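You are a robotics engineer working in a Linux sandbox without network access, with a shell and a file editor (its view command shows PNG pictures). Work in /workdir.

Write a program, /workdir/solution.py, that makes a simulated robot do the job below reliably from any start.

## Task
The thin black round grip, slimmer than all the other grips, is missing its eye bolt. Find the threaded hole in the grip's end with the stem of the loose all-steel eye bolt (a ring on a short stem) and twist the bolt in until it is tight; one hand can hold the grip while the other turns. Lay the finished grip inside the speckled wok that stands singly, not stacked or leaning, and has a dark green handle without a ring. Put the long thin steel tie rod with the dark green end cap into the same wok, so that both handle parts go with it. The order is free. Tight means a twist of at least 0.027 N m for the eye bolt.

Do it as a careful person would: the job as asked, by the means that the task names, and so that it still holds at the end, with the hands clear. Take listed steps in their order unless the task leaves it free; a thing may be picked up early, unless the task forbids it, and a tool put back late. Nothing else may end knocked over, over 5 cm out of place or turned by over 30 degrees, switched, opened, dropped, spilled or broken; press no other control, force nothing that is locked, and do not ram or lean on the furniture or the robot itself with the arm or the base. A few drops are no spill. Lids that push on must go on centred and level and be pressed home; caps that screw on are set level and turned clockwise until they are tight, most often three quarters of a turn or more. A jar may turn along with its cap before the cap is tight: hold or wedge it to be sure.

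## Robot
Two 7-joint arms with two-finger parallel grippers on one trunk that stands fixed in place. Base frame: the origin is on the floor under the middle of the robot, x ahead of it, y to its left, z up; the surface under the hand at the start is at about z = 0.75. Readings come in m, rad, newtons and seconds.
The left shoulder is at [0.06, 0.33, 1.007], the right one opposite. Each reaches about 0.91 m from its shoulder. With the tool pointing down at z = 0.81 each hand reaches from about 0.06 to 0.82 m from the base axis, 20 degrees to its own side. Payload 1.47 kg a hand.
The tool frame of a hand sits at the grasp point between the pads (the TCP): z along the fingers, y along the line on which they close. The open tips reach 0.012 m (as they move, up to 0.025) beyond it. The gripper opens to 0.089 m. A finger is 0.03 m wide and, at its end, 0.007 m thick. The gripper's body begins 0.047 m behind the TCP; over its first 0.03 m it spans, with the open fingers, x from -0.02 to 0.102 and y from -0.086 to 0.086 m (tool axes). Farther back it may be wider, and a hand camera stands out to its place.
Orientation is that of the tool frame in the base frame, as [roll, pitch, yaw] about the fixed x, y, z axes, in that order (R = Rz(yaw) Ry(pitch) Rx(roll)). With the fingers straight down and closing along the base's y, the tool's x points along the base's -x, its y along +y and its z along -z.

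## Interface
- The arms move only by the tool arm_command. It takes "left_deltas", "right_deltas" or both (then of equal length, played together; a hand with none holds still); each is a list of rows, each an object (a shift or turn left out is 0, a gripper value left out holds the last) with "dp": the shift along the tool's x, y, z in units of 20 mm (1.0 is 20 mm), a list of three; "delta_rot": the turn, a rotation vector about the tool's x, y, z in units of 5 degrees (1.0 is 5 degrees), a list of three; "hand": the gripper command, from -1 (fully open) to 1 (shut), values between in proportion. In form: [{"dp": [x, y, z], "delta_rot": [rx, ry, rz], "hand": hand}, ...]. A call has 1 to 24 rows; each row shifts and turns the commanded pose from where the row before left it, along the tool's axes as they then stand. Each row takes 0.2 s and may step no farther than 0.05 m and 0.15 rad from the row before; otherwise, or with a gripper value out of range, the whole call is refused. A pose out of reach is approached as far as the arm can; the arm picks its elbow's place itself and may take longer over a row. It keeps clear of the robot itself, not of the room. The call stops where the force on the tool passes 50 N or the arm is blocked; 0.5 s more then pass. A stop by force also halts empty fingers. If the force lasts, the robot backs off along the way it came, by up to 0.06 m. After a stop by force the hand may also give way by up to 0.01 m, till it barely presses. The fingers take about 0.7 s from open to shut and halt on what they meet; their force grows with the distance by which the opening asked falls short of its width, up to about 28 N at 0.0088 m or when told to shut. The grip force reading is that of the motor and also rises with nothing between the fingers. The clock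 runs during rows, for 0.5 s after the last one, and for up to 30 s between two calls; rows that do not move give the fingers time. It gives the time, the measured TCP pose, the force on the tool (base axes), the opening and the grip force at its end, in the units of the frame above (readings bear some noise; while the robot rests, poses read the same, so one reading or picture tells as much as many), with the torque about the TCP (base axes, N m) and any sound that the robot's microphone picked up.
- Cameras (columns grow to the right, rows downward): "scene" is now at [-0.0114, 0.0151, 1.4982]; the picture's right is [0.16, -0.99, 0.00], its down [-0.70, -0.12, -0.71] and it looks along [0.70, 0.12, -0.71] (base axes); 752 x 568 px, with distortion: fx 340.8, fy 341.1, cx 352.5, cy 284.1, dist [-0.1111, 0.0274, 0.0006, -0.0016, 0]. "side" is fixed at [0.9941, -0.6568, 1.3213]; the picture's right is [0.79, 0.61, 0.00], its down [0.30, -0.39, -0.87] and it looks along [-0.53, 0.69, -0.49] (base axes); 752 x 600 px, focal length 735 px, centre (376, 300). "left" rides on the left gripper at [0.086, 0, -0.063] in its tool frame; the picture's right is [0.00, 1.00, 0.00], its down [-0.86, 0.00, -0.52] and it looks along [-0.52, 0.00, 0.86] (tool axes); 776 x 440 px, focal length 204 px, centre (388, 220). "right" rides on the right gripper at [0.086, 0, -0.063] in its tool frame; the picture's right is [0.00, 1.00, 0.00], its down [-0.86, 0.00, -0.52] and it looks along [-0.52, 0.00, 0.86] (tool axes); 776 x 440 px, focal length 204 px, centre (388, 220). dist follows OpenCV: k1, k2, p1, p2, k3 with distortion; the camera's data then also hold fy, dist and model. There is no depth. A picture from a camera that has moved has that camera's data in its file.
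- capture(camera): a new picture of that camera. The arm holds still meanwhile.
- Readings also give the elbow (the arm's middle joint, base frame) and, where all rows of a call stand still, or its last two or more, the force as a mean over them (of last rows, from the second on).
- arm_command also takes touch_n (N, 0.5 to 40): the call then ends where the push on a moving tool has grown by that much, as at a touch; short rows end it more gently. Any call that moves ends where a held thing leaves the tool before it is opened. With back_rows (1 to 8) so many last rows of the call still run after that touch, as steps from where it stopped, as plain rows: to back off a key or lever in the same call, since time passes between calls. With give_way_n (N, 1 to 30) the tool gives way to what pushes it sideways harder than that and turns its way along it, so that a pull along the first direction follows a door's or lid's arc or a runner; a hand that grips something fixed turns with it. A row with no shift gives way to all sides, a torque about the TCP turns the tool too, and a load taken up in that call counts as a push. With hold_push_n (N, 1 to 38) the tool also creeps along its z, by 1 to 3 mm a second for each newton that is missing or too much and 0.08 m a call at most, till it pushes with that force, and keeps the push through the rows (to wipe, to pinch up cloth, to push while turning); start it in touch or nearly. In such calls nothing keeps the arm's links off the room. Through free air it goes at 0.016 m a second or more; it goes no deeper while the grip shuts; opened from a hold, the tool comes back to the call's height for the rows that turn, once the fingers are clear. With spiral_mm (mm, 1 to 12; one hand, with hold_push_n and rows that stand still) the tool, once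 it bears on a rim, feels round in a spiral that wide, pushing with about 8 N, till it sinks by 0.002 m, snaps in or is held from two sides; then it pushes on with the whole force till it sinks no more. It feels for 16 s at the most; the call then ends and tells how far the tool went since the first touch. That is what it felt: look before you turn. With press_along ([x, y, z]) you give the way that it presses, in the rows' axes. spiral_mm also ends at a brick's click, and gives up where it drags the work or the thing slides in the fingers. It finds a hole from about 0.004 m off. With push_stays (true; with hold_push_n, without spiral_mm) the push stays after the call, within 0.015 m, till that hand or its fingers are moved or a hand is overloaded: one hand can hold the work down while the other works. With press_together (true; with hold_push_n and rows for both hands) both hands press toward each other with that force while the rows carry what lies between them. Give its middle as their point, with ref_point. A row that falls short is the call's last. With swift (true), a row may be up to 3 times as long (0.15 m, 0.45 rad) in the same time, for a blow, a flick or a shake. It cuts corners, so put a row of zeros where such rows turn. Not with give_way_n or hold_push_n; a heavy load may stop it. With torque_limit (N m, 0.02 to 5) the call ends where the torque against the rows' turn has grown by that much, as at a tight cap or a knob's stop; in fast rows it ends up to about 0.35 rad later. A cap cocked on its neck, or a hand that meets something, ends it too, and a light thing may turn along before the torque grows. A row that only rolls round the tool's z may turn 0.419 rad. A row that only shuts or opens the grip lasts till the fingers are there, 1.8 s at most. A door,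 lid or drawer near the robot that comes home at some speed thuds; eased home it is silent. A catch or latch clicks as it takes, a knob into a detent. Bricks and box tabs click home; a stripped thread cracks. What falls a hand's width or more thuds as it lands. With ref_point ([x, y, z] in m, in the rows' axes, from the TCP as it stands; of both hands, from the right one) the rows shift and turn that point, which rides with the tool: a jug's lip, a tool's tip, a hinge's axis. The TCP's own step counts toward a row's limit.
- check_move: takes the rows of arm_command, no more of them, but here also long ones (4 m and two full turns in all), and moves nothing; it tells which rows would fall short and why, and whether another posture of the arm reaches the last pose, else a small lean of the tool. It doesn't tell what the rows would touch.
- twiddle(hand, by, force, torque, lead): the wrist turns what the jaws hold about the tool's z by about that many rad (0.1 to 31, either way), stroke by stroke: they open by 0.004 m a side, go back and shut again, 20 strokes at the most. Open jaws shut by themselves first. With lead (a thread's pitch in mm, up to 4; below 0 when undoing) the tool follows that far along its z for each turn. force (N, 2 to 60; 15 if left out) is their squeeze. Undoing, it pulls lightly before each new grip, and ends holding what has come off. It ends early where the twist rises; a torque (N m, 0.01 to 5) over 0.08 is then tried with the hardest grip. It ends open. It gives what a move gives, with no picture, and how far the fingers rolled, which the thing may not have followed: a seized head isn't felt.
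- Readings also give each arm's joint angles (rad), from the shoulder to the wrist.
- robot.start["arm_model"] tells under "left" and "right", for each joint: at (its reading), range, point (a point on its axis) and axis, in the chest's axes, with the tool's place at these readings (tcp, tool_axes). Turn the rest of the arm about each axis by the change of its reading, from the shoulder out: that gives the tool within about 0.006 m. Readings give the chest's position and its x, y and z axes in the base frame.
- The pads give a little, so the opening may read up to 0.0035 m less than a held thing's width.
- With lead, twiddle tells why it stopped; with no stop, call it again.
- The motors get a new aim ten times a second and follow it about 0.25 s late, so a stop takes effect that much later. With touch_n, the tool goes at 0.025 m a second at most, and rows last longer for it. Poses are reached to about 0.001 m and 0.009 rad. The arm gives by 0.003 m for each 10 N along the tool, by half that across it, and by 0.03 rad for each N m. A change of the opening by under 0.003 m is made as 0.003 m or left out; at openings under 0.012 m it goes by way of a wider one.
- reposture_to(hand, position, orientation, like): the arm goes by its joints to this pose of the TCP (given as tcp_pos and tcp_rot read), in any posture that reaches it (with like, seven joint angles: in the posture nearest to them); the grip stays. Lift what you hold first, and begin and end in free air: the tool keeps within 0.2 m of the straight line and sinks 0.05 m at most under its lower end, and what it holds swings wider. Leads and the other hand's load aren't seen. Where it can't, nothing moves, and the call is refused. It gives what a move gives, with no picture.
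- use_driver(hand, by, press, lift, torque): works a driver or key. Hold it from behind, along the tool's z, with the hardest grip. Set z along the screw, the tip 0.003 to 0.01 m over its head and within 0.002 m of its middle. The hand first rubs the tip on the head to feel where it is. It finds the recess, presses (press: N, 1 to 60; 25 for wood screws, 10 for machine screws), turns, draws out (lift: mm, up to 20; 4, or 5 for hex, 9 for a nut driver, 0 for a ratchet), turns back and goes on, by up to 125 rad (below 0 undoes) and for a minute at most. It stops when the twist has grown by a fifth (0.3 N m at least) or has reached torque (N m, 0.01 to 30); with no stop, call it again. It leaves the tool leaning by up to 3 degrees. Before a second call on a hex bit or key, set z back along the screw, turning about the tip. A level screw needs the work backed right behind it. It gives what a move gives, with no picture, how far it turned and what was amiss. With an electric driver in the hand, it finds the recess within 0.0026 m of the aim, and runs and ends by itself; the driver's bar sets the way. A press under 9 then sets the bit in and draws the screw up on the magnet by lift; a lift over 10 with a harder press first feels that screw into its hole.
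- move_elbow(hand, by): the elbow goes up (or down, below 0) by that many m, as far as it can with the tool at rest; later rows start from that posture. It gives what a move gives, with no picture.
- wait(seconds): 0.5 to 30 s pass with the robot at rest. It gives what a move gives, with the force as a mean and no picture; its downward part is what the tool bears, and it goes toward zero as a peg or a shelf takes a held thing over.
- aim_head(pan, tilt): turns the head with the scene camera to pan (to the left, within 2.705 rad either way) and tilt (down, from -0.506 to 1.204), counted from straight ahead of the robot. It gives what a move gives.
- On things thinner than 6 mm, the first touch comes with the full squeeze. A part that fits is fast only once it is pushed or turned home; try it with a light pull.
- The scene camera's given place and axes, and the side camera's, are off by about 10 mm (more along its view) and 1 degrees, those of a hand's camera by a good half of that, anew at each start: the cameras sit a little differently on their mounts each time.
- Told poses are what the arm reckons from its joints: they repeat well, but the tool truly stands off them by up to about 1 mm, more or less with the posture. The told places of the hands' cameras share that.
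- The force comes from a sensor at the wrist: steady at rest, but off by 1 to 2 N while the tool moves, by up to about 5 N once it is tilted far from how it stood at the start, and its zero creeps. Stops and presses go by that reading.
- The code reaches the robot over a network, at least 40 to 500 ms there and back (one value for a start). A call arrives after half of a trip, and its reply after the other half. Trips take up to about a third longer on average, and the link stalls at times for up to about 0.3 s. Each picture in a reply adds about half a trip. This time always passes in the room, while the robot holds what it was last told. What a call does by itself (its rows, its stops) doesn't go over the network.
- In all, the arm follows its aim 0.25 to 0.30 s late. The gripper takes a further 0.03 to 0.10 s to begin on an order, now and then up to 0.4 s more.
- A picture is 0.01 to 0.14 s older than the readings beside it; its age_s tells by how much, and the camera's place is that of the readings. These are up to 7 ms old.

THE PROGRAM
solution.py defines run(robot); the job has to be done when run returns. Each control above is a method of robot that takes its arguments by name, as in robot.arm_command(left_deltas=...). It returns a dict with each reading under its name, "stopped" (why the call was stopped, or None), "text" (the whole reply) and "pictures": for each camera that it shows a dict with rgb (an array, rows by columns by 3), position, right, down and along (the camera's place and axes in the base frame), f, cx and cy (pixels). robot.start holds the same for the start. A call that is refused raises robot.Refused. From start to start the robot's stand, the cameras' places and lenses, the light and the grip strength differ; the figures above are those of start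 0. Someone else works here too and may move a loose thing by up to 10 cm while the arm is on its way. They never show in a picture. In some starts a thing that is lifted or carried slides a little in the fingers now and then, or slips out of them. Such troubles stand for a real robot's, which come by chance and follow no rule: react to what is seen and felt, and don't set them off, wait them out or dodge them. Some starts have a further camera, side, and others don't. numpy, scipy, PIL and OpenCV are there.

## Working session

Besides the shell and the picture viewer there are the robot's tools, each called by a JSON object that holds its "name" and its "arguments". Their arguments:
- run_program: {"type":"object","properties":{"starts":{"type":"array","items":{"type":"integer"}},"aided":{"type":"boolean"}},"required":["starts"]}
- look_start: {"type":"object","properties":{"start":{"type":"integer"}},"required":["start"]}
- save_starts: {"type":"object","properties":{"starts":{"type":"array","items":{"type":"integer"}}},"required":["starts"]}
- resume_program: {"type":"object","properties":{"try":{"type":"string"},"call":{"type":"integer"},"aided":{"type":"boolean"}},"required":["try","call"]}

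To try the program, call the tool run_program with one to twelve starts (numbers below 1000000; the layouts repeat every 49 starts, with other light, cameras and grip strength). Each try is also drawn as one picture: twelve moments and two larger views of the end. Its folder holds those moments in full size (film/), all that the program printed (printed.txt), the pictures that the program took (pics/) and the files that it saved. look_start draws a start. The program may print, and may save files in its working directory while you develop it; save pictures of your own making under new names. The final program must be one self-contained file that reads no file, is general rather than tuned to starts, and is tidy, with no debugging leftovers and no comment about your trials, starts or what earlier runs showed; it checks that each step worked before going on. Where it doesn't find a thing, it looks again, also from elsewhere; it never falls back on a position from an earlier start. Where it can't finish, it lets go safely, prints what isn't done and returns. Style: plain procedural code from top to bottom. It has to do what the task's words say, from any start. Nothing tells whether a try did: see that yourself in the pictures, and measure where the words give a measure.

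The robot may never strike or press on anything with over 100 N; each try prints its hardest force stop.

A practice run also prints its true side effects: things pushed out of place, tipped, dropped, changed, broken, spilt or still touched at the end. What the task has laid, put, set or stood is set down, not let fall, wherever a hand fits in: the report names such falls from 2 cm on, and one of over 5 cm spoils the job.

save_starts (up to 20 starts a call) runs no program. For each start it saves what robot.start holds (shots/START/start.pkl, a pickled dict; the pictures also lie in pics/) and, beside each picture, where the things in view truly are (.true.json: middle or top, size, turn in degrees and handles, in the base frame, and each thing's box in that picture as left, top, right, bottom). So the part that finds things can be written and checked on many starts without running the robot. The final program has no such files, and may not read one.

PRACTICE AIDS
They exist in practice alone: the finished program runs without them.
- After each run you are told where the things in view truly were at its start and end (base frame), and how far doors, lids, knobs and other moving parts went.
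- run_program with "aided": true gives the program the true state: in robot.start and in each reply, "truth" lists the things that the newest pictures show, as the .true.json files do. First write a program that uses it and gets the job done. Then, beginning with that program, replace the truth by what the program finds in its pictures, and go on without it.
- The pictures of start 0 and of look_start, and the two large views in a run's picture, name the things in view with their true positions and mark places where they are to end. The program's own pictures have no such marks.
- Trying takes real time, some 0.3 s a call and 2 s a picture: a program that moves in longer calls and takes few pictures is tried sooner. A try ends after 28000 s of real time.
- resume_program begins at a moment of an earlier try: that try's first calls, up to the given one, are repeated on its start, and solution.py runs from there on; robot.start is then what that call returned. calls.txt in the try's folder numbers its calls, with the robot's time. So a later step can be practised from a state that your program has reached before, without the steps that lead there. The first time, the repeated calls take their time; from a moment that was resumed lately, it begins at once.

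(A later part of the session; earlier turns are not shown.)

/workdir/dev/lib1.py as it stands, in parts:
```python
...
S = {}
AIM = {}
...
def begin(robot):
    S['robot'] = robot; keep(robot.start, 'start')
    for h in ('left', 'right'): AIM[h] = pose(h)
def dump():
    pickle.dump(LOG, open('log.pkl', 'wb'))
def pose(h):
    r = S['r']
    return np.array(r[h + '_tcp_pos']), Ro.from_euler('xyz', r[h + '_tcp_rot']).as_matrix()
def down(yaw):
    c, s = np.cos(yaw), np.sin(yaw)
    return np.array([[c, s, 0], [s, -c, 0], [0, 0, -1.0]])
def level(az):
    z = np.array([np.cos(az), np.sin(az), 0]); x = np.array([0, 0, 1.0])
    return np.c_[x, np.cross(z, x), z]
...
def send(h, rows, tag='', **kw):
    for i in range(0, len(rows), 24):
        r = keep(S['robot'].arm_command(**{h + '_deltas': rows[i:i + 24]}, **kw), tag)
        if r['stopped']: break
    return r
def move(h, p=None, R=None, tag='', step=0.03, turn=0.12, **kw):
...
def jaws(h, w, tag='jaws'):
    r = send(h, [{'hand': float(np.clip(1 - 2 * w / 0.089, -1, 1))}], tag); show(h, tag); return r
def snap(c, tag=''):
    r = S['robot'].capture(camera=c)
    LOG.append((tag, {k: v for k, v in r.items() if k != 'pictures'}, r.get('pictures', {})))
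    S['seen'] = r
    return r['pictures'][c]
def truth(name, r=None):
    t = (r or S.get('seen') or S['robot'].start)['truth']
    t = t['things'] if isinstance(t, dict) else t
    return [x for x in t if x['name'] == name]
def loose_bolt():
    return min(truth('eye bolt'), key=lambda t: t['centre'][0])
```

```bash
cd /workdir; sed 's/q \[[^]]*\]//' runs/010_start0/printed.txt | head -70; tail -3 runs/010_start0/calls.txt
```

```text
centre right t 101.4 [0.415, -0.0376, 0.9702] e [-0.2  0.3 -0.7] [ 0.001  0.001 -0.002] F [4.1, 0.3, 3.0] T [-0.03, 0.0, 0.0] w 0.0043 26.1  None
back 105.6 [0.4129, -0.0382, 0.9671] -0.323 [0.1, -0.3, 0.2] [0.03, 0.02, 0.0] [-0.04, -0.01, 0.01] 0.0439 None []
   TRUE bolt [0.416, -0.037, 0.948] -122.0 0 [0.927, 0.97] grip [0.416, -0.036, 0.858] -8.0 0 [0.784, 0.932]
shut 107.5 [0.4139, -0.039, 0.967] -0.319 [2.4, -1.4, 0.1] [-0.01, -0.02, -0.01] [-0.12, -0.13, -0.02] 0.0043 None []
turn 114.4 [0.4144, -0.0368, 0.9673] 2.822 [5.1, 2.1, 0.1] [0.2, -0.13, 0.02] [-0.01, -0.25, -0.05] 0.0043 None []
back 118.2 [0.413, -0.0379, 0.9674] -0.326 [0.5, -0.2, 0.2] [0.02, 0.08, 0.0] [-0.06, 0.0, 0.02] 0.0439 None []
shut 119.6 [0.4138, -0.0389, 0.9668] -0.321 [2.4, -1.4, 0.1] [-0.03, -0.02, -0.01] [-0.1, -0.13, -0.04] 0.0043 None []
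turn 127.8 [0.4145, -0.0375, 0.9671] 2.817 [4.9, 3.1, -0.2] [0.15, -0.13, -0.01] [0.09, -0.23, -0.05] 0.0043 None []
back 131.4 [0.4123, -0.0382, 0.9669] -0.332 [0.4, -0.2, 0.2] [0.03, 0.06, 0.01] [0.0, -0.01, 0.04] 0.0439 None []
shut 133.1 [0.4137, -0.0392, 0.9668] -0.323 [2.4, -1.3, 0.2] [-0.01, -0.01, 0.0] [-0.12, -0.13, -0.01] 0.0043 None []
turn 140.3 [0.4145, -0.0374, 0.967] 2.82 [4.8, 2.6, 0.1] [0.18, -0.14, 0.01] [0.06, -0.21, -0.06] 0.0043 None []
back 143.8 [0.4131, -0.0384, 0.9671] -0.332 [0.3, -0.1, 0.2] [0.02, 0.06, 0.01] [-0.01, 0.0, 0.02] 0.0439 None []
   TRUE bolt [0.416, -0.037, 0.947] 58.0 0 [0.925, 0.969] grip [0.416, -0.037, 0.858] -8.0 0 [0.784, 0.932]
shut 145.8 [0.4138, -0.0392, 0.9669] -0.325 [2.6, -1.3, 0.2] [-0.04, -0.01, 0.0] [-0.12, -0.1, -0.04] 0.0043 None []
turn 153.4 [0.4144, -0.0376, 0.967] 2.815 [5.0, 3.1, 0.4] [0.09, -0.11, 0.02] [0.15, -0.21, -0.11] 0.0043 None []
back 157.1 [0.4124, -0.0378, 0.967] -0.33 [0.2, -0.1, 0.1] [0.02, 0.03, 0.01] [-0.06, 0.0, 0.05] 0.0439 None []
shut 158.6 [0.4137, -0.039, 0.9666] -0.326 [2.3, -1.5, 0.1] [-0.01, -0.04, 0.0] [-0.11, -0.13, -0.03] 0.0043 None []
turn 167.1 [0.4146, -0.037, 0.9668] 2.82 [4.9, 2.5, 0.3] [0.14, -0.12, 0.02] [0.02, -0.21, -0.06] 0.0043 None []
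back 170.7 [0.4131, -0.0378, 0.9669] -0.328 [0.2, -0.1, 0.1] [0.02, 0.04, 0.0] [0.03, -0.01, 0.03] 0.0439 None []
shut 172.2 [0.4139, -0.0388, 0.9668] -0.323 [2.3, -1.4, 0.3] [-0.01, -0.04, -0.01] [-0.08, -0.14, 0.0] 0.0043 None []
turn 179.4 [0.4146, -0.0373, 0.9666] 2.815 [5.4, 2.3, 0.4] [0.09, -0.12, 0.02] [0.07, -0.24, -0.06] 0.0043 None []
back 183.2 [0.4128, -0.0375, 0.9675] -0.33 [0.2, -0.2, 0.2] [0.02, 0.04, 0.01] [0.04, 0.0, 0.0] 0.0439 None []
   TRUE bolt [0.416, -0.037, 0.945] -123.0 0 [0.924, 0.967] grip [0.416, -0.037, 0.858] -7.0 0 [0.784, 0.932]
shut 185.1 [0.414, -0.0388, 0.9673] -0.325 [2.5, -1.1, 0.3] [-0.02, -0.02, 0.0] [-0.05, -0.14, 0.0] 0.0043 None []
turn 193.1 [0.4142, -0.0377, 0.9675] 2.817 [5.4, 2.2, 0.2] [0.08, -0.07, 0.02] [0.09, -0.3, -0.08] 0.0043 None []
back 196.8 [0.4126, -0.0383, 0.967] -0.325 [0.3, -0.3, 0.1] [0.04, 0.06, 0.01] [0.02, 0.0, 0.02] 0.0439 None []
shut 198.2 [0.4136, -0.0391, 0.967] -0.321 [2.5, -1.4, 0.2] [-0.02, -0.01, 0.01] [-0.09, -0.14, -0.03] 0.0043 None []
turn 206.3 [0.4143, -0.0373, 0.9672] 2.815 [5.1, 2.9, 0.2] [0.16, -0.13, 0.03] [0.07, -0.23, -0.06] 0.0043 None []
back 209.9 [0.4126, -0.0383, 0.967] -0.333 [0.0, -0.2, 0.1] [0.03, 0.01, 0.01] [0.0, 0.0, 0.03] 0.0439 None []
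shut 211.4 [0.4138, -0.0393, 0.9669] -0.326 [2.5, -1.2, 0.1] [-0.02, -0.05, 0.0] [-0.05, -0.14, 0.02] 0.0043 None []
turn 217.0 [0.4145, -0.037, 0.9668] 2.812 [5.0, 2.4, 0.1] [0.07, -0.14, 0.01] [0.05, -0.22, -0.06] 0.0043 None []
back 220.6 [0.4127, -0.0379, 0.9671] -0.326 [0.2, 0.0, 0.1] [0.0, 0.02, 0.01] [0.02, 0.0, 0.02] 0.0439 None []
   TRUE bolt [0.416, -0.037, 0.944] 58.0 0 [0.922, 0.966] grip [0.416, -0.037, 0.858] -7.0 0 [0.784, 0.932]
shut 222.5 [0.4136, -0.0392, 0.967] -0.321 [2.4, -1.5, 0.3] [-0.01, -0.02, -0.02] [-0.04, -0.15, -0.02] 0.0043 None []
turn 230.5 [0.4141, -0.0376, 0.9672] 2.815 [5.7, 3.0, 0.1] [0.14, -0.14, 0.01] [0.11, -0.24, -0.08] 0.0043 None []
back 234.1 [0.413, -0.038, 0.967] -0.332 [0.1, -0.1, 0.0] [0.02, 0.02, 0.01] [-0.02, 0.02, 0.0] 0.0439 None []
shut 235.5 [0.4139, -0.0388, 0.967] -0.326 [2.4, -1.5, 0.0] [-0.02, -0.03, 0.0] [-0.06, -0.12, -0.02] 0.0043 None []
turn 241.9 [0.4145, -0.0375, 0.9675] 2.81 [5.2, 2.6, -0.1] [0.13, -0.14, 0.02] [0.09, -0.2, -0.06] 0.0043 None []
back 245.6 [0.4121, -0.038, 0.9672] -0.326 [0.0, -0.3, -0.1] [0.06, 0.0, 0.0] [0.0, 0.0, 0.04] 0.0439 None []
shut 247.1 [0.4134, -0.0389, 0.9668] -0.325 [2.6, -1.4, 0.0] [-0.03, -0.03, 0.0] [-0.08, -0.14, -0.01] 0.0043 None []
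turn 249.7 [0.4126, -0.0379, 0.9666] 0.639 [1.3, 0.3, 0.0] [0.04, 0.01, -0.04] [-0.04, -0.05, 0.09] 0.0043 stopped in row 9 (right hand): the torque grew by the amount asked; the commanded pose is now the measured one []
   TRUE bolt [0.415, -0.038, 0.943] 2.0 0 [0.921, 0.965] grip [0.416, -0.037, 0.858] -7.0 0 [0.784, 0.932]
91 247.1 s arm_command
92 249.7 s arm_command
93 250.0 s capture
```

```bash
cd /workdir; cat > dev/e9.py <<'E'
def brief(tag):
    r = S['r']; print(tag, r['time'], r['right_tcp_pos'], r['right_joint angles'][6], r['right_force'], r['right_ft_torque'], r['left_ft_torque'], r['right_grip_width'], r['stopped'], [l for l in r['text'].split('\n') if 'heard' in l])
def run(robot):
    begin(robot)
    try:
        send('right', [{}] * 3); brief('still')
        for k in range(22):
            r = send('right', [{'delta_rot': [0, 0, 0.6 if k < 10 else 1.2]}, {}, {}]); brief('turn')
            if 'crack' in r['text']: break
        snap('left'); print(min(truth('eye bolt'), key=lambda t: t['centre'][0]), truth('thin round grip'))
    finally:
        dump()
E
cat dev/lib1.py dev/e9.py > solution.py
```

```text
(no output)
```

{"name": "resume_program", "arguments": {"try": "runs/010_start0", "call": 92, "aided": true}}

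```text
start 0: the program ran to its end; ended at 284 s after 24 calls; force stops 0; side effects: grip is still touched; grip/cap is still touched; picture: runs/011_start0/film.png
truly, at the start (base frame, m): thin round grip middle [0.356, -0.155, 0.761], turned -90.0 degrees; wok top [0.737, 0.048, 0.753], turned -75.0 degrees; handle tie rod middle [0.442, 0.063, 0.764], turned -90.0 degrees; speckled wok middle [0.737, 0.048, 0.794], turned -75.0 degrees; tie rod end cap middle [0.415, 0.063, 0.764], slid to 0.0002 (shut 0.0, open 0.08); eye bolt middle [0.419, -0.06, 0.752], turned -90.0 degrees; eye bolt middle [0.638, -0.288, 0.796], turned -90.0 degrees; eye bolt middle [0.651, -0.239, 0.77], turned -90.0 degrees; eye bolt middle [0.639, -0.338, 0.77], turned -90.0 degrees; eye bolt middle [0.657, -0.305, 0.77], turned -90.0 degrees; thick round grip middle [0.723, -0.288, 0.796], turned -90.0 degrees; patterned rag middle [0.681, -0.122, 0.752], its own corners [[0.613, -0.136, 0.755], [0.62, -0.1, 0.753], [0.744, -0.109, 0.753], [0.738, -0.145, 0.755]], 41% lying open; wok handle middle [0.747, -0.23, 0.793], turned -175.0 degrees; wok handle middle [0.673, 0.279, 0.811], turned -74.0 degrees; eyeless round grip middle [0.72, -0.272, 0.77], turned -90.0 degrees
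truly, at the end (base frame, m): thin round grip middle [0.414, -0.04, 0.858], turned -97.0 degrees; wok top [0.737, 0.048, 0.753], turned -75.0 degrees; handle tie rod middle [0.442, 0.063, 0.764], turned -90.0 degrees; speckled wok middle [0.737, 0.048, 0.794], turned -75.0 degrees; eye bolt middle [0.413, -0.04, 0.943], turned -98.0 degrees; tie rod end cap middle [0.415, 0.063, 0.764], slid to 0.0002 (shut 0.0, open 0.08); patterned rag middle [0.681, -0.122, 0.752], its own corners [[0.613, -0.136, 0.755], [0.62, -0.1, 0.753], [0.744, -0.109, 0.753], [0.738, -0.145, 0.755]], 41% lying open; eye bolt middle [0.651, -0.239, 0.77], turned -90.0 degrees; screwdriver middle [0.742, 0.077, 0.773], turned 6.0 degrees; eye bolt middle [0.638, -0.288, 0.796], turned -90.0 degrees; eye bolt middle [0.657, -0.305, 0.77], turned -90.0 degrees; screw middle [0.772, -0.131, 0.762], turned -91.0 degrees; nut middle [0.767, -0.148, 0.756], turned -87.0 degrees; nut middle [0.763, -0.167, 0.757], turned -71.0 degrees; nut middle [0.767, -0.156, 0.757], turned -74.0 degrees; screw middle [0.775, -0.147, 0.762], turned 108.0 degrees
truly, parts that move: tie rod end cap slides from 0 (shut) to 80 (open) mm: 0.2 at the start, 0.2 to 0.2 on the way, 0.2 at the end
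 0.02] 0.0043 None []
turn 256.9 [0.4126, -0.0375, 0.9666] 0.838 [0.0, 0.0, -0.1] [0.03, 0.09, 0.35] [-0.01, 0.0, -0.32] 0.0043 None []
turn 258.4 [0.4125, -0.0379, 0.9666] 0.887 [-0.1, 1.4, 0.1] [0.13, 0.04, 0.36] [0.02, 0.01, -0.33] 0.0048 None []
turn 259.8 [0.4124, -0.0378, 0.9666] 0.942 [0.2, 1.1, 0.1] [0.08, 0.03, 0.32] [0.02, 0.01, -0.27] 0.0048 None []
turn 261.3 [0.4124, -0.0375, 0.9666] 0.991 [0.3, 0.6, 0.0] [0.11, 0.02, 0.3] [0.0, -0.01, -0.24] 0.0048 None []
turn 262.8 [0.4124, -0.0374, 0.9666] 1.045 [0.5, 0.6, 0.0] [0.09, 0.04, 0.26] [-0.01, -0.04, -0.26] 0.0043 None []
turn 264.3 [0.413, -0.0372, 0.9666] 1.101 [-1.2, 0.5, 0.0] [0.12, 0.09, 0.32] [-0.04, -0.01, -0.26] 0.0048 None []
turn 265.7 [0.4127, -0.0378, 0.9664] 1.147 [-0.9, 1.4, 0.3] [0.11, 0.05, 0.41] [0.06, 0.04, -0.35] 0.0048 None []
turn 267.2 [0.4123, -0.0377, 0.9663] 1.251 [-0.2, 1.5, 0.1] [0.19, 0.07, 0.4] [0.02, -0.02, -0.35] 0.0048 None []
turn 268.7 [0.4126, -0.0374, 0.9662] 1.361 [-0.2, 0.6, 0.1] [0.17, 0.06, 0.33] [-0.04, -0.06, -0.27] 0.0048 None []
turn 270.2 [0.4128, -0.0375, 0.9664] 1.464 [0.1, 0.8, -0.2] [0.22, 0.05, 0.25] [-0.05, -0.05, -0.17] 0.0043 None []
turn 271.6 [0.4129, -0.0377, 0.9663] 1.566 [-0.1, 1.1, 0.0] [0.15, 0.03, 0.36] [-0.03, -0.01, -0.3] 0.0048 None []
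turn 273.0 [0.413, -0.0376, 0.9662] 1.667 [0.5, -0.1, -0.1] [0.07, 0.0, 0.41] [-0.03, -0.02, -0.39] 0.0048 None []
turn 274.5 [0.4132, -0.0374, 0.9664] 1.773 [1.8, -0.3, 0.0] [0.11, -0.04, 0.37] [-0.06, -0.09, -0.33] 0.0048 None []
turn 275.9 [0.4131, -0.0378, 0.9663] 1.883 [2.2, -0.8, 0.0] [0.1, -0.03, 0.31] [-0.11, -0.14, -0.28] 0.0048 None []
turn 277.4 [0.4131, -0.0382, 0.9665] 1.981 [2.4, -0.5, -0.1] [0.08, -0.07, 0.31] [-0.1, -0.13, -0.3] 0.0048 None []
turn 278.8 [0.4132, -0.0381, 0.9662] 2.093 [2.7, -0.9, 0.0] [0.11, -0.09, 0.43] [-0.13, -0.11, -0.43] 0.0048 None []
turn 280.2 [0.4133, -0.0381, 0.9664] 2.192 [3.0, -1.6, -0.1] [0.1, -0.04, 0.39] [-0.16, -0.17, -0.4] 0.0048 None []
turn 281.8 [0.4139, -0.0379, 0.9666] 2.304 [2.9, -1.7, 0.0] [0.11, -0.07, 0.34] [-0.15, -0.14, -0.36] 0.0048 None []
turn 283.3 [0.4136, -0.038, 0.9666] 2.409 [3.9, -1.5, -0.1] [0.05, -0.11, 0.33] [-0.15, -0.17, -0.39] 0.0048 None []
{'name': 'eye bolt', 'centre': [0.413, -0.04, 0.943], 'size': [0.031, 0.006, 0.043], 'yaw': -98.0, 'tilt': 1, 'foot_top_z': [0.921, 0.964]} [{'name': 'thin round grip', 'centre': [0.414, -0.04, 0.858], 'size': [0.022, 0.022, 0.148], 'yaw': -97.0, 'tilt': 1, 'foot_top_z': [0.784, 0.932]}]
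```

```bash
cd /workdir; cat runs/011_start0/printed.txt | head -12
```

```text
still 251.1 [0.4128, -0.0379, 0.9667] 0.639 [0.4, -0.4, -0.1] [0.04, 0.03, -0.03] [-0.02, -0.03, 0.07] 0.0043 None []
turn 252.6 [0.4127, -0.0378, 0.9667] 0.691 [0.5, -0.2, -0.1] [0.03, 0.05, 0.05] [-0.05, -0.02, -0.01] 0.0043 None []
turn 254.0 [0.4127, -0.0378, 0.9667] 0.74 [0.3, 0.0, 0.0] [0.03, 0.03, 0.05] [-0.02, -0.02, -0.04] 0.0043 None []
turn 255.5 [0.4128, -0.0377, 0.9667] 0.794 [0.4, 0.0, 0.0] [0.05, 0.04, 0.05] [-0.02, -0.02, 0.02] 0.0043 None []
turn 256.9 [0.4126, -0.0375, 0.9666] 0.838 [0.0, 0.0, -0.1] [0.03, 0.09, 0.35] [-0.01, 0.0, -0.32] 0.0043 None []
turn 258.4 [0.4125, -0.0379, 0.9666] 0.887 [-0.1, 1.4, 0.1] [0.13, 0.04, 0.36] [0.02, 0.01, -0.33] 0.0048 None []
turn 259.8 [0.4124, -0.0378, 0.9666] 0.942 [0.2, 1.1, 0.1] [0.08, 0.03, 0.32] [0.02, 0.01, -0.27] 0.0048 None []
turn 261.3 [0.4124, -0.0375, 0.9666] 0.991 [0.3, 0.6, 0.0] [0.11, 0.02, 0.3] [0.0, -0.01, -0.24] 0.0048 None []
turn 262.8 [0.4124, -0.0374, 0.9666] 1.045 [0.5, 0.6, 0.0] [0.09, 0.04, 0.26] [-0.01, -0.04, -0.26] 0.0043 None []
turn 264.3 [0.413, -0.0372, 0.9666] 1.101 [-1.2, 0.5, 0.0] [0.12, 0.09, 0.32] [-0.04, -0.01, -0.26] 0.0048 None []
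turn 265.7 [0.4127, -0.0378, 0.9664] 1.147 [-0.9, 1.4, 0.3] [0.11, 0.05, 0.41] [0.06, 0.04, -0.35] 0.0048 None []
turn 267.2 [0.4123, -0.0377, 0.9663] 1.251 [-0.2, 1.5, 0.1] [0.19, 0.07, 0.4] [0.02, -0.02, -0.35] 0.0048 None []
```

```bash
cd /workdir; cat > dev/e10.py <<'E'
def inhand(name, h, tag=''):
    r = S['r']
    if 'truth' not in r: return
    ts = truth(name, r)
    if not ts: print('   IN', name, 'unseen'); return
    t = min(ts, key=lambda t: t['centre'][0]); p, R = pose(h)
    print('   IN', tag, name, h, np.round(R.T @ (np.array(t['centre']) - p) * 1e3, 1), t['yaw'], t['tilt'], r[h + '_grip_width'])
def yaw_move(h, p, yaw, tag=''):
    p0, R0 = AIM[h]; y0 = np.arctan2(R0[1, 0], R0[0, 0]); s = 1 if h == 'left' else -1
    az = lambda p: np.arctan2(p[1] - s * 0.33, p[0] - 0.06)
    q = S['r'][h + '_joint angles'][6] - s * (az(p) - az(p0))
    d = (yaw - y0 + np.pi) % (2 * np.pi) - np.pi
    d = min((d - 2 * np.pi, d, d + 2 * np.pi), key=lambda d: abs(q + s * d))
    n = int(np.ceil(abs(d) / 2.5)) or 1
    for k in range(1, n + 1):
        move(h, p0 + (np.array(p) - p0) * k / n, down(y0 + d * k / n), tag, step=0.04, turn=0.145)
def run(robot):
    begin(robot)
    try:
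        D = down(np.pi); L = level(np.radians(-100)); B = down(np.radians(-10))
        w = np.array(truth('speckled wok')[0]['centre']); P = np.array([w[0] - 0.32, -0.02, 0.89])
        yaw_move('right', [0.38, -0.45, 1.0], np.radians(-10)); snap('right', 'park')
        yaw_move('left', [0.40, 0.0, 1.05], np.pi); snap('left', 'survey')
        for k, (dx, z) in enumerate(((0.03, 0.86), (0.009, 0.80), (0.009, 0.786))):
            b = loose_bolt(); print(b); c = np.array(b['centre']); a = np.radians(b['yaw'] + 90); u = np.array([np.cos(a), np.sin(a), 0])
            if u[0] < 0: u = -u; a += np.pi
            p = c - u * 0.006 + u * dx
            if k == 1: jaws('left', 0.041)
            yaw_move('left', [p[0], p[1], z], a + np.pi); snap('left', 'bolt%d' % k)
        move('left', AIM['left'][0] - [0, 0, 0.02], None, 'touch', step=0.002, touch_n=1.5); snap('left', 'bolt3')
        jaws('left', 0.0); zt = pose('left')[0][2]; inhand('eye bolt', 'left')
        move('left', AIM['left'][0] + [0, 0, 0.03], None, 'lift', step=0.01); inhand('eye bolt', 'left')
        yaw_move('left', P, np.pi); inhand('eye bolt', 'left')
        move('left', P, L, 'level'); snap('left', 'level'); inhand('eye bolt', 'left')
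        if S['r']['left_grip_width'] < 0.02: return
        pa, Ra = AIM['left']
        ringp = pa + Ra @ [0.009, 0, 0.0225]
        yaw_move('right', ringp + [0, -0.06, 0.09], np.radians(-10)); snap('right', 'open')
        jaws('right', 0.025)
        move('right', ringp + [0, 0, 0.043], B, 'above')
        move('right', ringp + [0, 0, 0.027], B, 'down', step=0.002, touch_n=1.5); inhand('eye bolt', 'left')
        move('right', AIM['right'][0] + [0, 0, 0.001], B, 'up')
        jaws('right', 0.008); jaws('right', 0.0); inhand('eye bolt', 'right')
        jaws('left', 0.04); inhand('eye bolt', 'right')
        move('right', AIM['right'][0] + [0, 0, 0.025] - Ra[:, 2] * 0.008, B, 'up'); inhand('eye bolt', 'right')
        jaws('left', 0.0); inhand('eye bolt', 'left')
        jaws('right', 0.02); inhand('eye bolt', 'left'); snap('left', 'stem')
        move('right', AIM['right'][0] + [0, 0, -0.014], B, 'deeper')
        jaws('right', 0.008); jaws('right', 0.0); inhand('eye bolt', 'right')
        jaws('left', 0.089); inhand('eye bolt', 'right')
        pb = AIM['right'][0].copy()
        move('right', pb + [0, 0, 0.04], B, 'up'); snap('left', 'inB'); inhand('eye bolt', 'right')
        move('right', [0.38, -0.45, 1.0], None, 'away', step=0.04); inhand('eye bolt', 'right')
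        move('left', [0.40, -0.04, 0.95], D, 'down', turn=0.145); snap('left', 'grip0')
        for k in range(3):
            g = truth('thin round grip')[0]; print(g)
            c = np.array(g['centre']); a = np.radians(g['yaw'] + 90); u = np.array([np.cos(a), np.sin(a), 0])
            if u[0] < 0: u = -u; a += np.pi
            p = c - u * [-0.01, 0.030, 0.030][k]
            if k == 1: jaws('left', 0.05)
            yaw_move('left', [p[0], p[1], [0.88, 0.81, 0.777][k]], a + np.pi); snap('left', 'grip%d' % (k + 1))
        jaws('left', 0.0); inhand('thin round grip', 'left')
        move('left', AIM['left'][0] + [0, 0, 0.04], None, 'lift', step=0.01); inhand('thin round grip', 'left')
        yaw_move('left', P, np.pi); inhand('thin round grip', 'left')
        move('left', P, L, 'level'); snap('left', 'upright'); inhand('thin round grip', 'left')
        if S['r']['left_grip_width'] < 0.015: return
        pb = pb + Ra[:, 2] * 0.0015
        move('right', pb + [0, -0.06, 0.09], B, 'above', step=0.04); snap('right', 'side')
        move('right', pb + [0, 0, 0.055], B, 'above'); snap('left', 'pre'); snap('right', 'pre'); inhand('eye bolt', 'right'); inhand('thin round grip', 'left')
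        print(loose_bolt(), truth('thin round grip'))
        move('right', pb + [0, 0, 0.025], B, 'touch', step=0.002, touch_n=2); snap('left', 'touch'); inhand('eye bolt', 'right'); inhand('thin round grip', 'left')
        print(loose_bolt(), truth('thin round grip'))
    finally:
        dump()
E
cat dev/lib1.py dev/e10.py > solution.py
```

```text
(no output)
```

{"name": "run_program", "arguments": {"starts": [1,2,3,4], "aided": true}}

```text
start 1: the program ran to its end; ended at 94 s after 60 calls; force stops 0; side effects: grip is still touched; grip/cap is still touched; picture: runs/012_start1/film.png
truly, at the start (base frame, m): thin round grip middle [0.306, -0.155, 0.761], turned -90.0 degrees; wok top [0.687, 0.048, 0.753], turned -75.0 degrees; handle tie rod middle [0.392, 0.063, 0.764], turned -90.0 degrees; speckled wok middle [0.687, 0.048, 0.794], turned -75.0 degrees; nut middle [0.629, 0.195, 0.815], turned 16.0 degrees; tie rod end cap middle [0.365, 0.063, 0.764], slid to 0.0002 (shut 0.0, open 0.08); wok handle middle [0.623, 0.28, 0.811], turned -74.0 degrees; eye bolt middle [0.588, -0.288, 0.796], turned -90.0 degrees; eye bolt middle [0.369, -0.06, 0.752], turned -90.0 degrees; eye bolt middle [0.601, -0.239, 0.77], turned -90.0 degrees; eye bolt middle [0.607, -0.305, 0.77], turned -90.0 degrees; eye bolt middle [0.589, -0.338, 0.77], turned -90.0 degrees; thick round grip middle [0.673, -0.288, 0.796], turned -90.0 degrees; patterned rag middle [0.631, -0.122, 0.752], its own corners [[0.563, -0.136, 0.755], [0.57, -0.1, 0.753], [0.694, -0.109, 0.753], [0.688, -0.145, 0.755]], 41% lying open; wok handle middle [0.697, -0.23, 0.793], turned -175.0 degrees; eyeless round grip middle [0.67, -0.272, 0.77], turned -90.0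 degrees
truly, at the end (base frame, m): thin round grip middle [0.365, -0.035, 0.86], turned -11.0 degrees; wok top [0.687, 0.048, 0.753], turned -75.0 degrees; handle tie rod middle [0.392, 0.063, 0.764], turned -90.0 degrees; speckled wok middle [0.687, 0.048, 0.794], turned -75.0 degrees; eye bolt middle [0.366, -0.036, 0.955], turned -10.0 degrees; tie rod end cap middle [0.365, 0.063, 0.764], slid to 0.0002 (shut 0.0, open 0.08); patterned rag middle [0.631, -0.122, 0.752], its own corners [[0.563, -0.136, 0.755], [0.57, -0.1, 0.753], [0.694, -0.109, 0.753], [0.688, -0.145, 0.755]], 41% lying open; eye bolt middle [0.601, -0.239, 0.77], turned -90.0 degrees; nut middle [0.629, 0.195, 0.815], turned 16.0 degrees; screwdriver middle [0.692, 0.077, 0.773], turned 6.0 degrees; eye bolt middle [0.588, -0.288, 0.796], turned -90.0 degrees; eye bolt middle [0.607, -0.305, 0.77], turned -90.0 degrees; nut middle [0.713, -0.167, 0.757], turned -71.0 degrees; wok handle middle [0.623, 0.28, 0.811], turned -74.0 degrees; thick round grip middle [0.687, -0.239, 0.77], turned -90.0 degrees; wok handle middle [0.697, -0.23, 0.793], turned -175.0 degrees
truly, parts that move: tie rod end cap slides from 0 (shut) to 80 (open) mm: 0.2 at the start, 0.2 to 0.2 on the way, 0.2 at the end
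 e [ 0.9  0.2 -0.2] [-0.001  0.002  0.002] F [0.2, 0.3, -0.4] T [-0.05, 0.02, -0.01] w 0.0224 27.5 q [ 1.64  0.55 -0.52  1.98  0.4   0.72 -2.26] None
   IN  thin round grip left [-29.1  -0.2  15.7] -90.0 90 0.0224
lift left t 76.7 [0.2768, -0.1544, 0.8173] e [0.8 0.6 0.3] [-0.001  0.002  0.002] F [-0.1, 0.1, -1.0] T [0.0, -0.01, 0.0] w 0.0224 27.6 q [ 1.66  0.46 -0.55  1.97  0.33  0.8  -2.22] None
   IN  thin round grip left [-29.2   0.4  15.2] -90.0 90 0.0224
 left t 78.7 [0.3676, -0.0197, 0.8894] e [ 0.6  0.3 -0.6] [-0.001  0.003  0.001] F [0.3, -0.2, -0.5] T [0.04, 0.06, 0.0] w 0.022 28.2 q [ 1.57  0.11 -0.73  2.18  0.1   0.88 -2.37] None
   IN  thin round grip left [-29.4  -0.3  15.3] -90.0 90 0.022
level left t 83.0 [0.3687, -0.0197, 0.8897] e [ 1.7  0.3 -0.3] [ 0.    -0.     0.002] F [-0.1, 0.2, -0.8] T [-0.12, 0.01, 0.08] w 0.022 27.7 q [ 0.91  0.46 -0.62  2.44  1.82  1.75 -2.77] None
   IN  thin round grip left [-29.7   0.   15.5] -11.0 0 0.022
above right t 86.5 [0.3638, -0.0954, 1.0322] e [-0.4  0.4  0.1] [0.001 0.003 0.002] F [0.0, 0.0, -0.6] T [0.01, 0.0, -0.01] w 0.0044 26.1 q [ 0.56 -0.32  0.09  2.18  0.03  1.29  0.8 ] None
above right t 88.6 [0.3638, -0.0358, 0.9973] e [-0.4 -0.   0.2] [0.002 0.003 0.001] F [0.0, -0.2, -0.6] T [0.04, 0.01, 0.0] w 0.0044 26.1 q [ 0.59 -0.18  0.17  2.14  0.04  1.18  0.92] None
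   IN  eye bolt right [ 1.3  0.  24.3] -10.0 0 0.0044
   IN  thin round grip left [-29.7   0.3  15.6] -11.0 0 0.022
{'name': 'eye bolt', 'centre': [0.365, -0.036, 0.973], 'size': [0.031, 0.006, 0.043], 'yaw': -10.0, 'tilt': 0, 'foot_top_z': [0.951, 0.994]} [{'name': 'thin round grip', 'centre': [0.365, -0.035, 0.86], 'size': [0.022, 0.022, 0.148], 'yaw': -11.0, 'tilt': 0, 'foot_top_z': [0.786, 0.934]}]
touch right t 93.0 [0.364, -0.0356, 0.9796] e [-0.2  0.2 12.5] [0.001 0.003 0.002] F [0.2, 0.1, 0.0] T [0.0, 0.01, 0.0] w 0.0044 26.3 q [ 0.59 -0.16  0.17  2.18  0.04  1.13  0.92] stopped in row 11 (right hand): the force on the tool changed by as much as was asked; the commanded pose now lies on the row's line, as far along as the tool got
   IN  eye bolt right [ 2.1  0.1 24.6] -10.0 0 0.0044
   IN  thin round grip left [-29.1   0.5  15.5] -11.0 0 0.022
{'name': 'eye bolt', 'centre': [0.366, -0.036, 0.955], 'size': [0.031, 0.006, 0.043], 'yaw': -10.0, 'tilt': 0, 'foot_top_z': [0.934, 0.977]} [{'name': 'thin round grip', 'centre': [0.366, -0.035, 0.86], 'size': [0.022, 0.022, 0.148], 'yaw': -11.0, 'tilt': 0, 'foot_top_z': [0.786, 0.934]}]

start 2: the program ran to its end; ended at 82 s after 60 calls; force stops 0; side effects: grip is still touched; grip/cap is still touched; picture: runs/012_start2/film.png
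truly, at the start (base frame, m): thin round grip middle [0.356, -0.055, 0.761], turned -90.0 degrees; wok top [0.737, 0.148, 0.753], turned -75.0 degrees; handle tie rod middle [0.442, 0.163, 0.764], turned -90.0 degrees; speckled wok middle [0.737, 0.148, 0.794], turned -75.0 degrees; tie rod end cap middle [0.415, 0.163, 0.764], slid to 0.0002 (shut 0.0, open 0.08); eye bolt middle [0.419, 0.04, 0.752], turned -90.0 degrees; wok handle middle [0.673, 0.379, 0.811], turned -74.0 degrees; eye bolt middle [0.638, -0.188, 0.796], turned -90.0 degrees
truly, at the end (base frame, m): thin round grip middle [0.416, -0.032, 0.86], turned -11.0 degrees; wok top [0.737, 0.148, 0.753], turned -75.0 degrees; handle tie rod middle [0.442, 0.163, 0.764], turned -90.0 degrees; speckled wok middle [0.737, 0.148, 0.794], turned -75.0 degrees; eye bolt middle [0.415, -0.036, 0.956], turned -10.0 degrees; tie rod end cap middle [0.415, 0.163, 0.764], slid to 0.0002 (shut 0.0, open 0.08); eye bolt middle [0.651, -0.139, 0.77], turned -90.0 degrees; eye bolt middle [0.638, -0.188, 0.796], turned -90.0 degrees; patterned rag middle [0.681, -0.022, 0.752], its own corners [[0.613, -0.036, 0.755], [0.62, 0.0, 0.753], [0.744, -0.009, 0.753], [0.738, -0.045, 0.755]], 41% lying open; eye bolt middle [0.657, -0.205, 0.77], turned -90.0 degrees; eye bolt middle [0.639, -0.238, 0.77], turned -90.0 degrees; eyeless round grip middle [0.72, -0.172, 0.77], turned -90.0 degrees; thick round grip middle [0.737, -0.139, 0.77], turned -90.0 degrees; thick round grip middle [0.723, -0.188, 0.796], turned -90.0 degrees; wok handle middle [0.747, -0.13, 0.793], turned -175.0 degrees; steel tray middle [0.725, -0.188, 0.772], turned -90.0 degrees
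truly, parts that move: tie rod end cap slides from 0 (shut) to 80 (open) mm: 0.2 at the start, 0.2 to 0.2 on the way, 0.2 at the end
004  0.    -0.002] F [-0.3, 0.1, 0.2] T [-0.02, -0.07, 0.0] w 0.0221 23.8 q [ 1.62  0.4  -0.65  2.24  0.42  0.61 -2.48] None
   IN  thin round grip left [-29.1   0.9  14.3] -90.0 90 0.0221
lift left t 68.2 [0.3259, -0.0537, 0.8161] e [-0.1  1.3 -0.9] [ 0.004 -0.    -0.004] F [-0.3, -0.6, -0.6] T [0.08, -0.02, 0.0] w 0.0221 23.6 q [ 1.66  0.3  -0.71  2.23  0.29  0.71 -2.39] None
   IN  thin round grip left [-29.1   0.8  14.1] -90.0 90 0.0221
 left t 69.7 [0.4174, -0.0194, 0.8892] e [ 0.4  0.6 -0.8] [ 0.004 -0.    -0.004] F [-0.2, -0.2, -0.9] T [0.02, -0.03, 0.0] w 0.0221 24.2 q [ 1.53  0.26 -0.8   2.04  0.23  0.93 -2.54] None
   IN  thin round grip left [-28.6   0.5  14.2] -90.0 90 0.0221
level left t 73.9 [0.4182, -0.0194, 0.8887] e [ 1.2  0.6 -1.3] [-0.002 -0.     0.004] F [1.5, 1.3, 1.7] T [0.37, -0.06, -0.16] w 0.0221 23.6 q [ 0.76  0.54 -0.53  2.27  1.79  1.76 -2.72] None
   IN  thin round grip left [-28.7  -0.1  13.7] -11.0 0 0.0221
above right t 76.6 [0.4153, -0.0966, 1.0312] e [ 1.1 -0.8 -0. ] [ 0.002  0.002 -0.003] F [0.2, -0.7, -0.4] T [0.09, 0.02, 0.0] w 0.0043 22.4 q [ 0.26 -0.19  0.3   2.05  0.06  1.27  0.71] None
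above right t 78.2 [0.4147, -0.0364, 0.9968] e [ 0.5 -0.6  0.6] [ 0.004  0.001 -0.003] F [-0.4, -0.2, -0.1] T [0.02, -0.07, 0.0] w 0.0043 22.3 q [ 0.3  -0.05  0.38  2.01  0.02  1.18  0.85] None
   IN  eye bolt right [ 0.3 -0.4 22.8] -10.0 0 0.0043
   IN  thin round grip left [-28.2  -0.4  13.8] -11.0 0 0.0221
{'name': 'eye bolt', 'centre': [0.415, -0.036, 0.973], 'size': [0.031, 0.006, 0.043], 'yaw': -10.0, 'tilt': 0, 'foot_top_z': [0.952, 0.995]} [{'name': 'thin round grip', 'centre': [0.416, -0.033, 0.861], 'size': [0.022, 0.022, 0.148], 'yaw': -11.0, 'tilt': 0, 'foot_top_z': [0.787, 0.935]}]
touch right t 81.7 [0.415, -0.036, 0.9788] e [ 0.8 -0.2 12.6] [ 0.002  0.003 -0.003] F [0.3, 0.1, 0.1] T [0.0, 0.05, -0.01] w 0.0043 22.4 q [ 0.31 -0.04  0.38  2.05  0.02  1.13  0.85] stopped in row 12 (right hand): the force on the tool changed by as much as was asked; the commanded pose now lies on the row's line, as far along as the tool got
   IN  eye bolt right [ 0.1  0.  22.8] -10.0 0 0.0043
   IN  thin round grip left [-28.4  -0.4  14.1] -11.0 0 0.0221
{'name': 'eye bolt', 'centre': [0.415, -0.036, 0.956], 'size': [0.031, 0.006, 0.043], 'yaw': -10.0, 'tilt': 0, 'foot_top_z': [0.934, 0.977]} [{'name': 'thin round grip', 'centre': [0.416, -0.033, 0.86], 'size': [0.022, 0.022, 0.148], 'yaw': -11.0, 'tilt': 0, 'foot_top_z': [0.786, 0.934]}]

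start 3: the program ran to its end; ended at 100 s after 60 calls; force stops 0; side effects: grip is still touched; grip/cap is still touched; picture: runs/012_start3/film.png
truly, at the start (base frame, m): thin round grip middle [0.406, -0.105, 0.761], turned -90.0 degrees; wok top [0.787, 0.098, 0.753], turned -75.0 degrees; handle tie rod middle [0.492, 0.113, 0.764], turned -90.0 degrees; speckled wok middle [0.787, 0.098, 0.794], turned -75.0 degrees; tie rod end cap middle [0.465, 0.113, 0.764], slid to 0.0002 (shut 0.0, open 0.08); eye bolt middle [0.469, -0.01, 0.752], turned -90.0 degrees; nut middle [0.729, 0.245, 0.815], turned 16.0 degrees; wok handle middle [0.723, 0.329, 0.811], turned -74.0 degrees; eye bolt middle [0.688, -0.238, 0.796], turned -90.0 degrees
truly, at the end (base frame, m): thin round grip middle [0.466, -0.034, 0.859], turned -10.0 degrees; wok top [0.787, 0.098, 0.753], turned -75.0 degrees; handle tie rod middle [0.492, 0.113, 0.764], turned -90.0 degrees; speckled wok middle [0.787, 0.098, 0.794], turned -75.0 degrees; eye bolt middle [0.464, -0.036, 0.954], turned -10.0 degrees; tie rod end cap middle [0.465, 0.113, 0.764], slid to 0.0002 (shut 0.0, open 0.08); patterned rag middle [0.731, -0.072, 0.752], its own corners [[0.663, -0.086, 0.755], [0.67, -0.05, 0.753], [0.794, -0.059, 0.753], [0.788, -0.095, 0.755]], 41% lying open; eye bolt middle [0.701, -0.189, 0.77], turned -90.0 degrees; eye bolt middle [0.688, -0.238, 0.796], turned -90.0 degrees; eye bolt middle [0.707, -0.255, 0.77], turned -90.0 degrees; screwdriver middle [0.792, 0.127, 0.773], turned 6.0 degrees; eye bolt middle [0.689, -0.288, 0.77], turned -90.0 degrees; thick round grip middle [0.787, -0.189, 0.77], turned -90.0 degrees; wok handle middle [0.797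, -0.18, 0.793], turned -175.0 degrees; nut middle [0.729, 0.245, 0.815], turned 16.0 degrees; eyeless round grip middle [0.77, -0.222, 0.77], turned -90.0 degrees
truly, parts that move: tie rod end cap slides from 0 (shut) to 80 (open) mm: 0.2 at the start, 0.2 to 0.2 on the way, 0.2 at the end
5, 0.7762] e [-0.5  0.  -0.8] [ 0.004 -0.002  0.   ] F [0.5, -0.2, -0.2] T [0.02, 0.07, 0.0] w 0.022 28.3 q [ 1.46  0.57 -0.55  1.95  0.43  0.74 -2.49] None
   IN  thin round grip left [-30.5  -0.1  15.3] -90.0 90 0.022
lift left t 82.0 [0.3754, -0.1046, 0.8165] e [-0.6  0.4 -0.5] [ 0.004 -0.002  0.   ] F [0.2, -0.3, -0.8] T [0.04, 0.05, 0.0] w 0.022 27.8 q [ 1.48  0.49 -0.58  1.94  0.36  0.82 -2.44] None
   IN  thin round grip left [-30.6   0.5  15.6] -90.0 90 0.022
 left t 83.8 [0.466, -0.0199, 0.8896] e [-1.   0.1 -0.4] [0.004 0.    0.   ] F [0.3, -0.3, -0.8] T [0.02, 0.06, 0.01] w 0.022 28.0 q [ 1.34  0.38 -0.7   1.88  0.29  0.99 -2.63] None
   IN  thin round grip left [-31.   -0.2  14.6] -90.0 90 0.022
level left t 88.2 [0.4673, -0.0195, 0.8891] e [ 0.3  0.5 -0.9] [-0.  0. -0.] F [-0.2, 0.1, -0.9] T [-0.01, -0.03, 0.14] w 0.022 27.8 q [ 0.57  0.6  -0.37  2.1   1.74  1.71 -2.65] None
   IN  thin round grip left [-30.1  -0.3  14.7] -10.0 0 0.022
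above right t 91.9 [0.4642, -0.0958, 1.0315] e [-0.  -0.   0.1] [ 0.001  0.002 -0.002] F [-0.2, 0.2, -0.4] T [-0.02, -0.04, 0.02] w 0.0044 25.8 q [ 0.27 -0.04  0.25  1.9   0.01  1.28  0.69] None
above right t 94.2 [0.4648, -0.0361, 0.9961] e [ 0.6 -0.3 -0.3] [-0.002  0.    -0.002] F [0.1, 0.1, -0.4] T [-0.01, 0.0, 0.0] w 0.0044 25.5 q [ 0.33  0.09  0.31  1.86 -0.03  1.2   0.83] None
   IN  eye bolt right [-0.8  0.  24.1] -10.0 0 0.0044
   IN  thin round grip left [-29.7  -1.2  14. ] -10.0 0 0.022
{'name': 'eye bolt', 'centre': [0.464, -0.037, 0.972], 'size': [0.031, 0.006, 0.043], 'yaw': -10.0, 'tilt': 0, 'foot_top_z': [0.95, 0.994]} [{'name': 'thin round grip', 'centre': [0.466, -0.034, 0.86], 'size': [0.022, 0.022, 0.148], 'yaw': -10.0, 'tilt': 0, 'foot_top_z': [0.786, 0.934]}]
touch right t 98.9 [0.4648, -0.036, 0.9784] e [ 0.6 -0.2 12. ] [ 0. -0. -0.] F [0.0, 0.1, 0.5] T [0.01, -0.01, 0.0] w 0.0044 26.2 q [ 0.33  0.1   0.31  1.9  -0.03  1.15  0.83] stopped in row 12 (right hand): the force on the tool changed by as much as was asked; the commanded pose now lies on the row's line, as far along as the tool got
   IN  eye bolt right [-0.8  0.1 24.4] -10.0 0 0.0044
   IN  thin round grip left [-29.7  -1.2  14.1] -10.0 0 0.022
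{'name': 'eye bolt', 'centre': [0.464, -0.036, 0.954], 'size': [0.031, 0.006, 0.043], 'yaw': -10.0, 'tilt': 0, 'foot_top_z': [0.933, 0.976]} [{'name': 'thin round grip', 'centre': [0.466, -0.034, 0.859], 'size': [0.022, 0.022, 0.148], 'yaw': -10.0, 'tilt': 0, 'foot_top_z': [0.785, 0.933]}]

start 4: the program ran to its end; ended at 21 s after 19 calls; force stops 0; side effects: none; picture: runs/012_start4/film.png
truly, at the start (base frame, m): thin round grip middle [0.306, -0.105, 0.761], turned -90.0 degrees; wok top [0.687, 0.098, 0.753], turned -75.0 degrees; handle tie rod middle [0.392, 0.113, 0.764], turned -90.0 degrees; speckled wok middle [0.687, 0.098, 0.794], turned -75.0 degrees; eye bolt middle [0.369, -0.01, 0.752], turned -90.0 degrees; tie rod end cap middle [0.365, 0.113, 0.764], slid to 0.0002 (shut 0.0, open 0.08); eye bolt middle [0.588, -0.238, 0.796], turned -90.0 degrees; eye bolt middle [0.601, -0.189, 0.77], turned -90.0 degrees; eye bolt middle [0.607, -0.255, 0.77], turned -90.0 degrees; patterned rag middle [0.631, -0.072, 0.752], its own corners [[0.563, -0.086, 0.755], [0.57, -0.05, 0.753], [0.694, -0.059, 0.753], [0.688, -0.095, 0.755]], 41% lying open; eye bolt middle [0.589, -0.288, 0.77], turned -90.0 degrees; thick round grip middle [0.673, -0.238, 0.796], turned -90.0 degrees; wok handle middle [0.697, -0.18, 0.793], turned -175.0 degrees; eyeless round grip middle [0.67, -0.222, 0.77], turned -90.0 degrees; thick round grip middle [0.687, -0.189, 0.77], turned -90.0 degrees; wok handle middle [0.623, 0.33, 0.811], turned -74.0 degrees
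truly, at the end (base frame, m): thin round grip middle [0.306, -0.105, 0.761], turned -90.0 degrees; wok top [0.687, 0.098, 0.753], turned -75.0 degrees; handle tie rod middle [0.392, 0.113, 0.764], turned -90.0 degrees; speckled wok middle [0.687, 0.098, 0.794], turned -75.0 degrees; eye bolt middle [0.279, -0.028, 0.752], turned 86.0 degrees; tie rod end cap middle [0.365, 0.113, 0.764], slid to 0.0002 (shut 0.0, open 0.08); patterned rag middle [0.631, -0.072, 0.752], its own corners [[0.563, -0.086, 0.755], [0.57, -0.05, 0.753], [0.694, -0.059, 0.753], [0.688, -0.095, 0.755]], 41% lying open; eye bolt middle [0.601, -0.189, 0.77], turned -90.0 degrees; eye bolt middle [0.588, -0.238, 0.796], turned -90.0 degrees; bare wok middle [0.67, -0.474, 0.849], turned 108.0 degrees; bare wok middle [0.67, -0.474, 0.842], turned 90.0 degrees; bare wok middle [0.67, -0.474, 0.834], turned 126.0 degrees; bare wok middle [0.67, -0.474, 0.827], turned 108.0 degrees; bare wok middle [0.67, -0.474, 0.82], turned 90.0 degrees; eye bolt middle [0.589, -0.288, 0.77], turned -90.0 degrees; bare wok middle [0.67, -0.474, 0.813], turned 126.0 degrees
truly, parts that move: tie rod end cap slides from 0 (shut) to 80 (open) mm: 0.2 at the start, 0.2 to 0.2 on the way, 0.2 at the end
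0.043], 'yaw': -90.0, 'tilt': 90, 'foot_top_z': [0.749, 0.755]}
 left t 9.6 [0.3935, -0.0104, 0.86] e [ 0.5 -0.4  0. ] [0.002 0.    0.002] F [0.4, -0.1, 0.1] T [0.01, 0.05, 0.01] w 0.0889 0.1 q [ 1.1   0.17 -0.31  2.17  0.07  0.81 -2.4 ] None
{'name': 'eye bolt', 'centre': [0.369, -0.01, 0.752], 'size': [0.031, 0.006, 0.043], 'yaw': -90.0, 'tilt': 90, 'foot_top_z': [0.749, 0.755]}
jaws left t 10.9 [0.3932, -0.0101, 0.8598] e [ 0.2 -0.1 -0.2] [0.002 0.    0.002] F [0.3, 0.2, -0.3] T [-0.02, 0.06, 0.01] w 0.0407 0.0 q [ 1.1   0.17 -0.31  2.17  0.07  0.81 -2.4 ] None
 left t 11.9 [0.3723, -0.0098, 0.7993] e [ 0.3  0.2 -0.7] [0.004 0.001 0.002] F [0.3, 0.4, -0.1] T [-0.04, 0.06, 0.0] w 0.0407 0.1 q [ 1.17  0.26 -0.34  2.27  0.14  0.64 -2.42] None
{'name': 'eye bolt', 'centre': [0.369, -0.01, 0.752], 'size': [0.031, 0.006, 0.043], 'yaw': -90.0, 'tilt': 90, 'foot_top_z': [0.749, 0.755]}
 left t 12.9 [0.3718, -0.0105, 0.7857] e [-0.2 -0.5 -0.3] [0.002 0.    0.002] F [-0.1, 0.1, -0.4] T [-0.03, -0.01, 0.0] w 0.0407 0.1 q [ 1.16  0.3  -0.32  2.27  0.16  0.6  -2.43] None
touch left t 15.3 [0.3721, -0.0102, 0.7739] e [ 0.1 -0.2  7.9] [0.002 0.    0.002] F [0.3, 0.4, 0.0] T [-0.03, 0.04, 0.0] w 0.0407 0.1 q [ 1.14  0.32 -0.31  2.27  0.18  0.57 -2.44] stopped in row 9 (left hand): the force on the tool changed by as much as was asked; the commanded pose now lies on the row's line, as far along as the tool got
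jaws left t 16.4 [0.3722, -0.0102, 0.7751] e [ 0.2 -0.2  1.2] [0.002 0.    0.002] F [0.1, 1.0, 2.2] T [-0.04, 0.03, 0.0] w 0.0288 22.7 q [ 1.14  0.32 -0.31  2.27  0.18  0.57 -2.44] None
   IN  eye bolt left [ 3.2 -0.8 23.1] -90.0 90 0.0288
lift left t 17.8 [0.3719, -0.0099, 0.8034] e [-0.1  0.1 -0.5] [0.002 0.    0.002] F [0.3, 0.3, -0.5] T [-0.03, 0.02, 0.01] w 0.0288 22.8 q [ 1.15  0.25 -0.32  2.27  0.13  0.64 -2.4 ] None
   IN  eye bolt left [ 2.9 -1.1 22.4] -90.0 90 0.0288
 left t 19.0 [0.3666, -0.0202, 0.8902] e [-0.4 -0.2  0.2] [0.002 0.    0.002] F [0.2, 0.0, -0.1] T [0.01, 0.02, 0.0] w 0.0288 22.4 q [ 1.16  0.09 -0.32  2.18  0.03  0.88 -2.31] None
   IN  eye bolt left [ 2.6 -0.8 22.2] -90.0 90 0.0288
level left t 21.0 [0.3667, -0.0197, 0.8896] e [-0.3  0.3 -0.4] [ 0.633 -0.75  -0.626] F [0.1, -0.5, 0.0] T [0.05, -0.02, -0.02] w 0.0 15.1 q [ 0.92  0.15 -0.36  2.2   0.88  1.07 -2.65] stopped in row 8 (left hand): the held thing left the tool; the commanded pose is now the measured one
     ['heard: thud']
   IN  eye bolt left [ -8.7  77.9 143.4] 86.0 90 0.0
```

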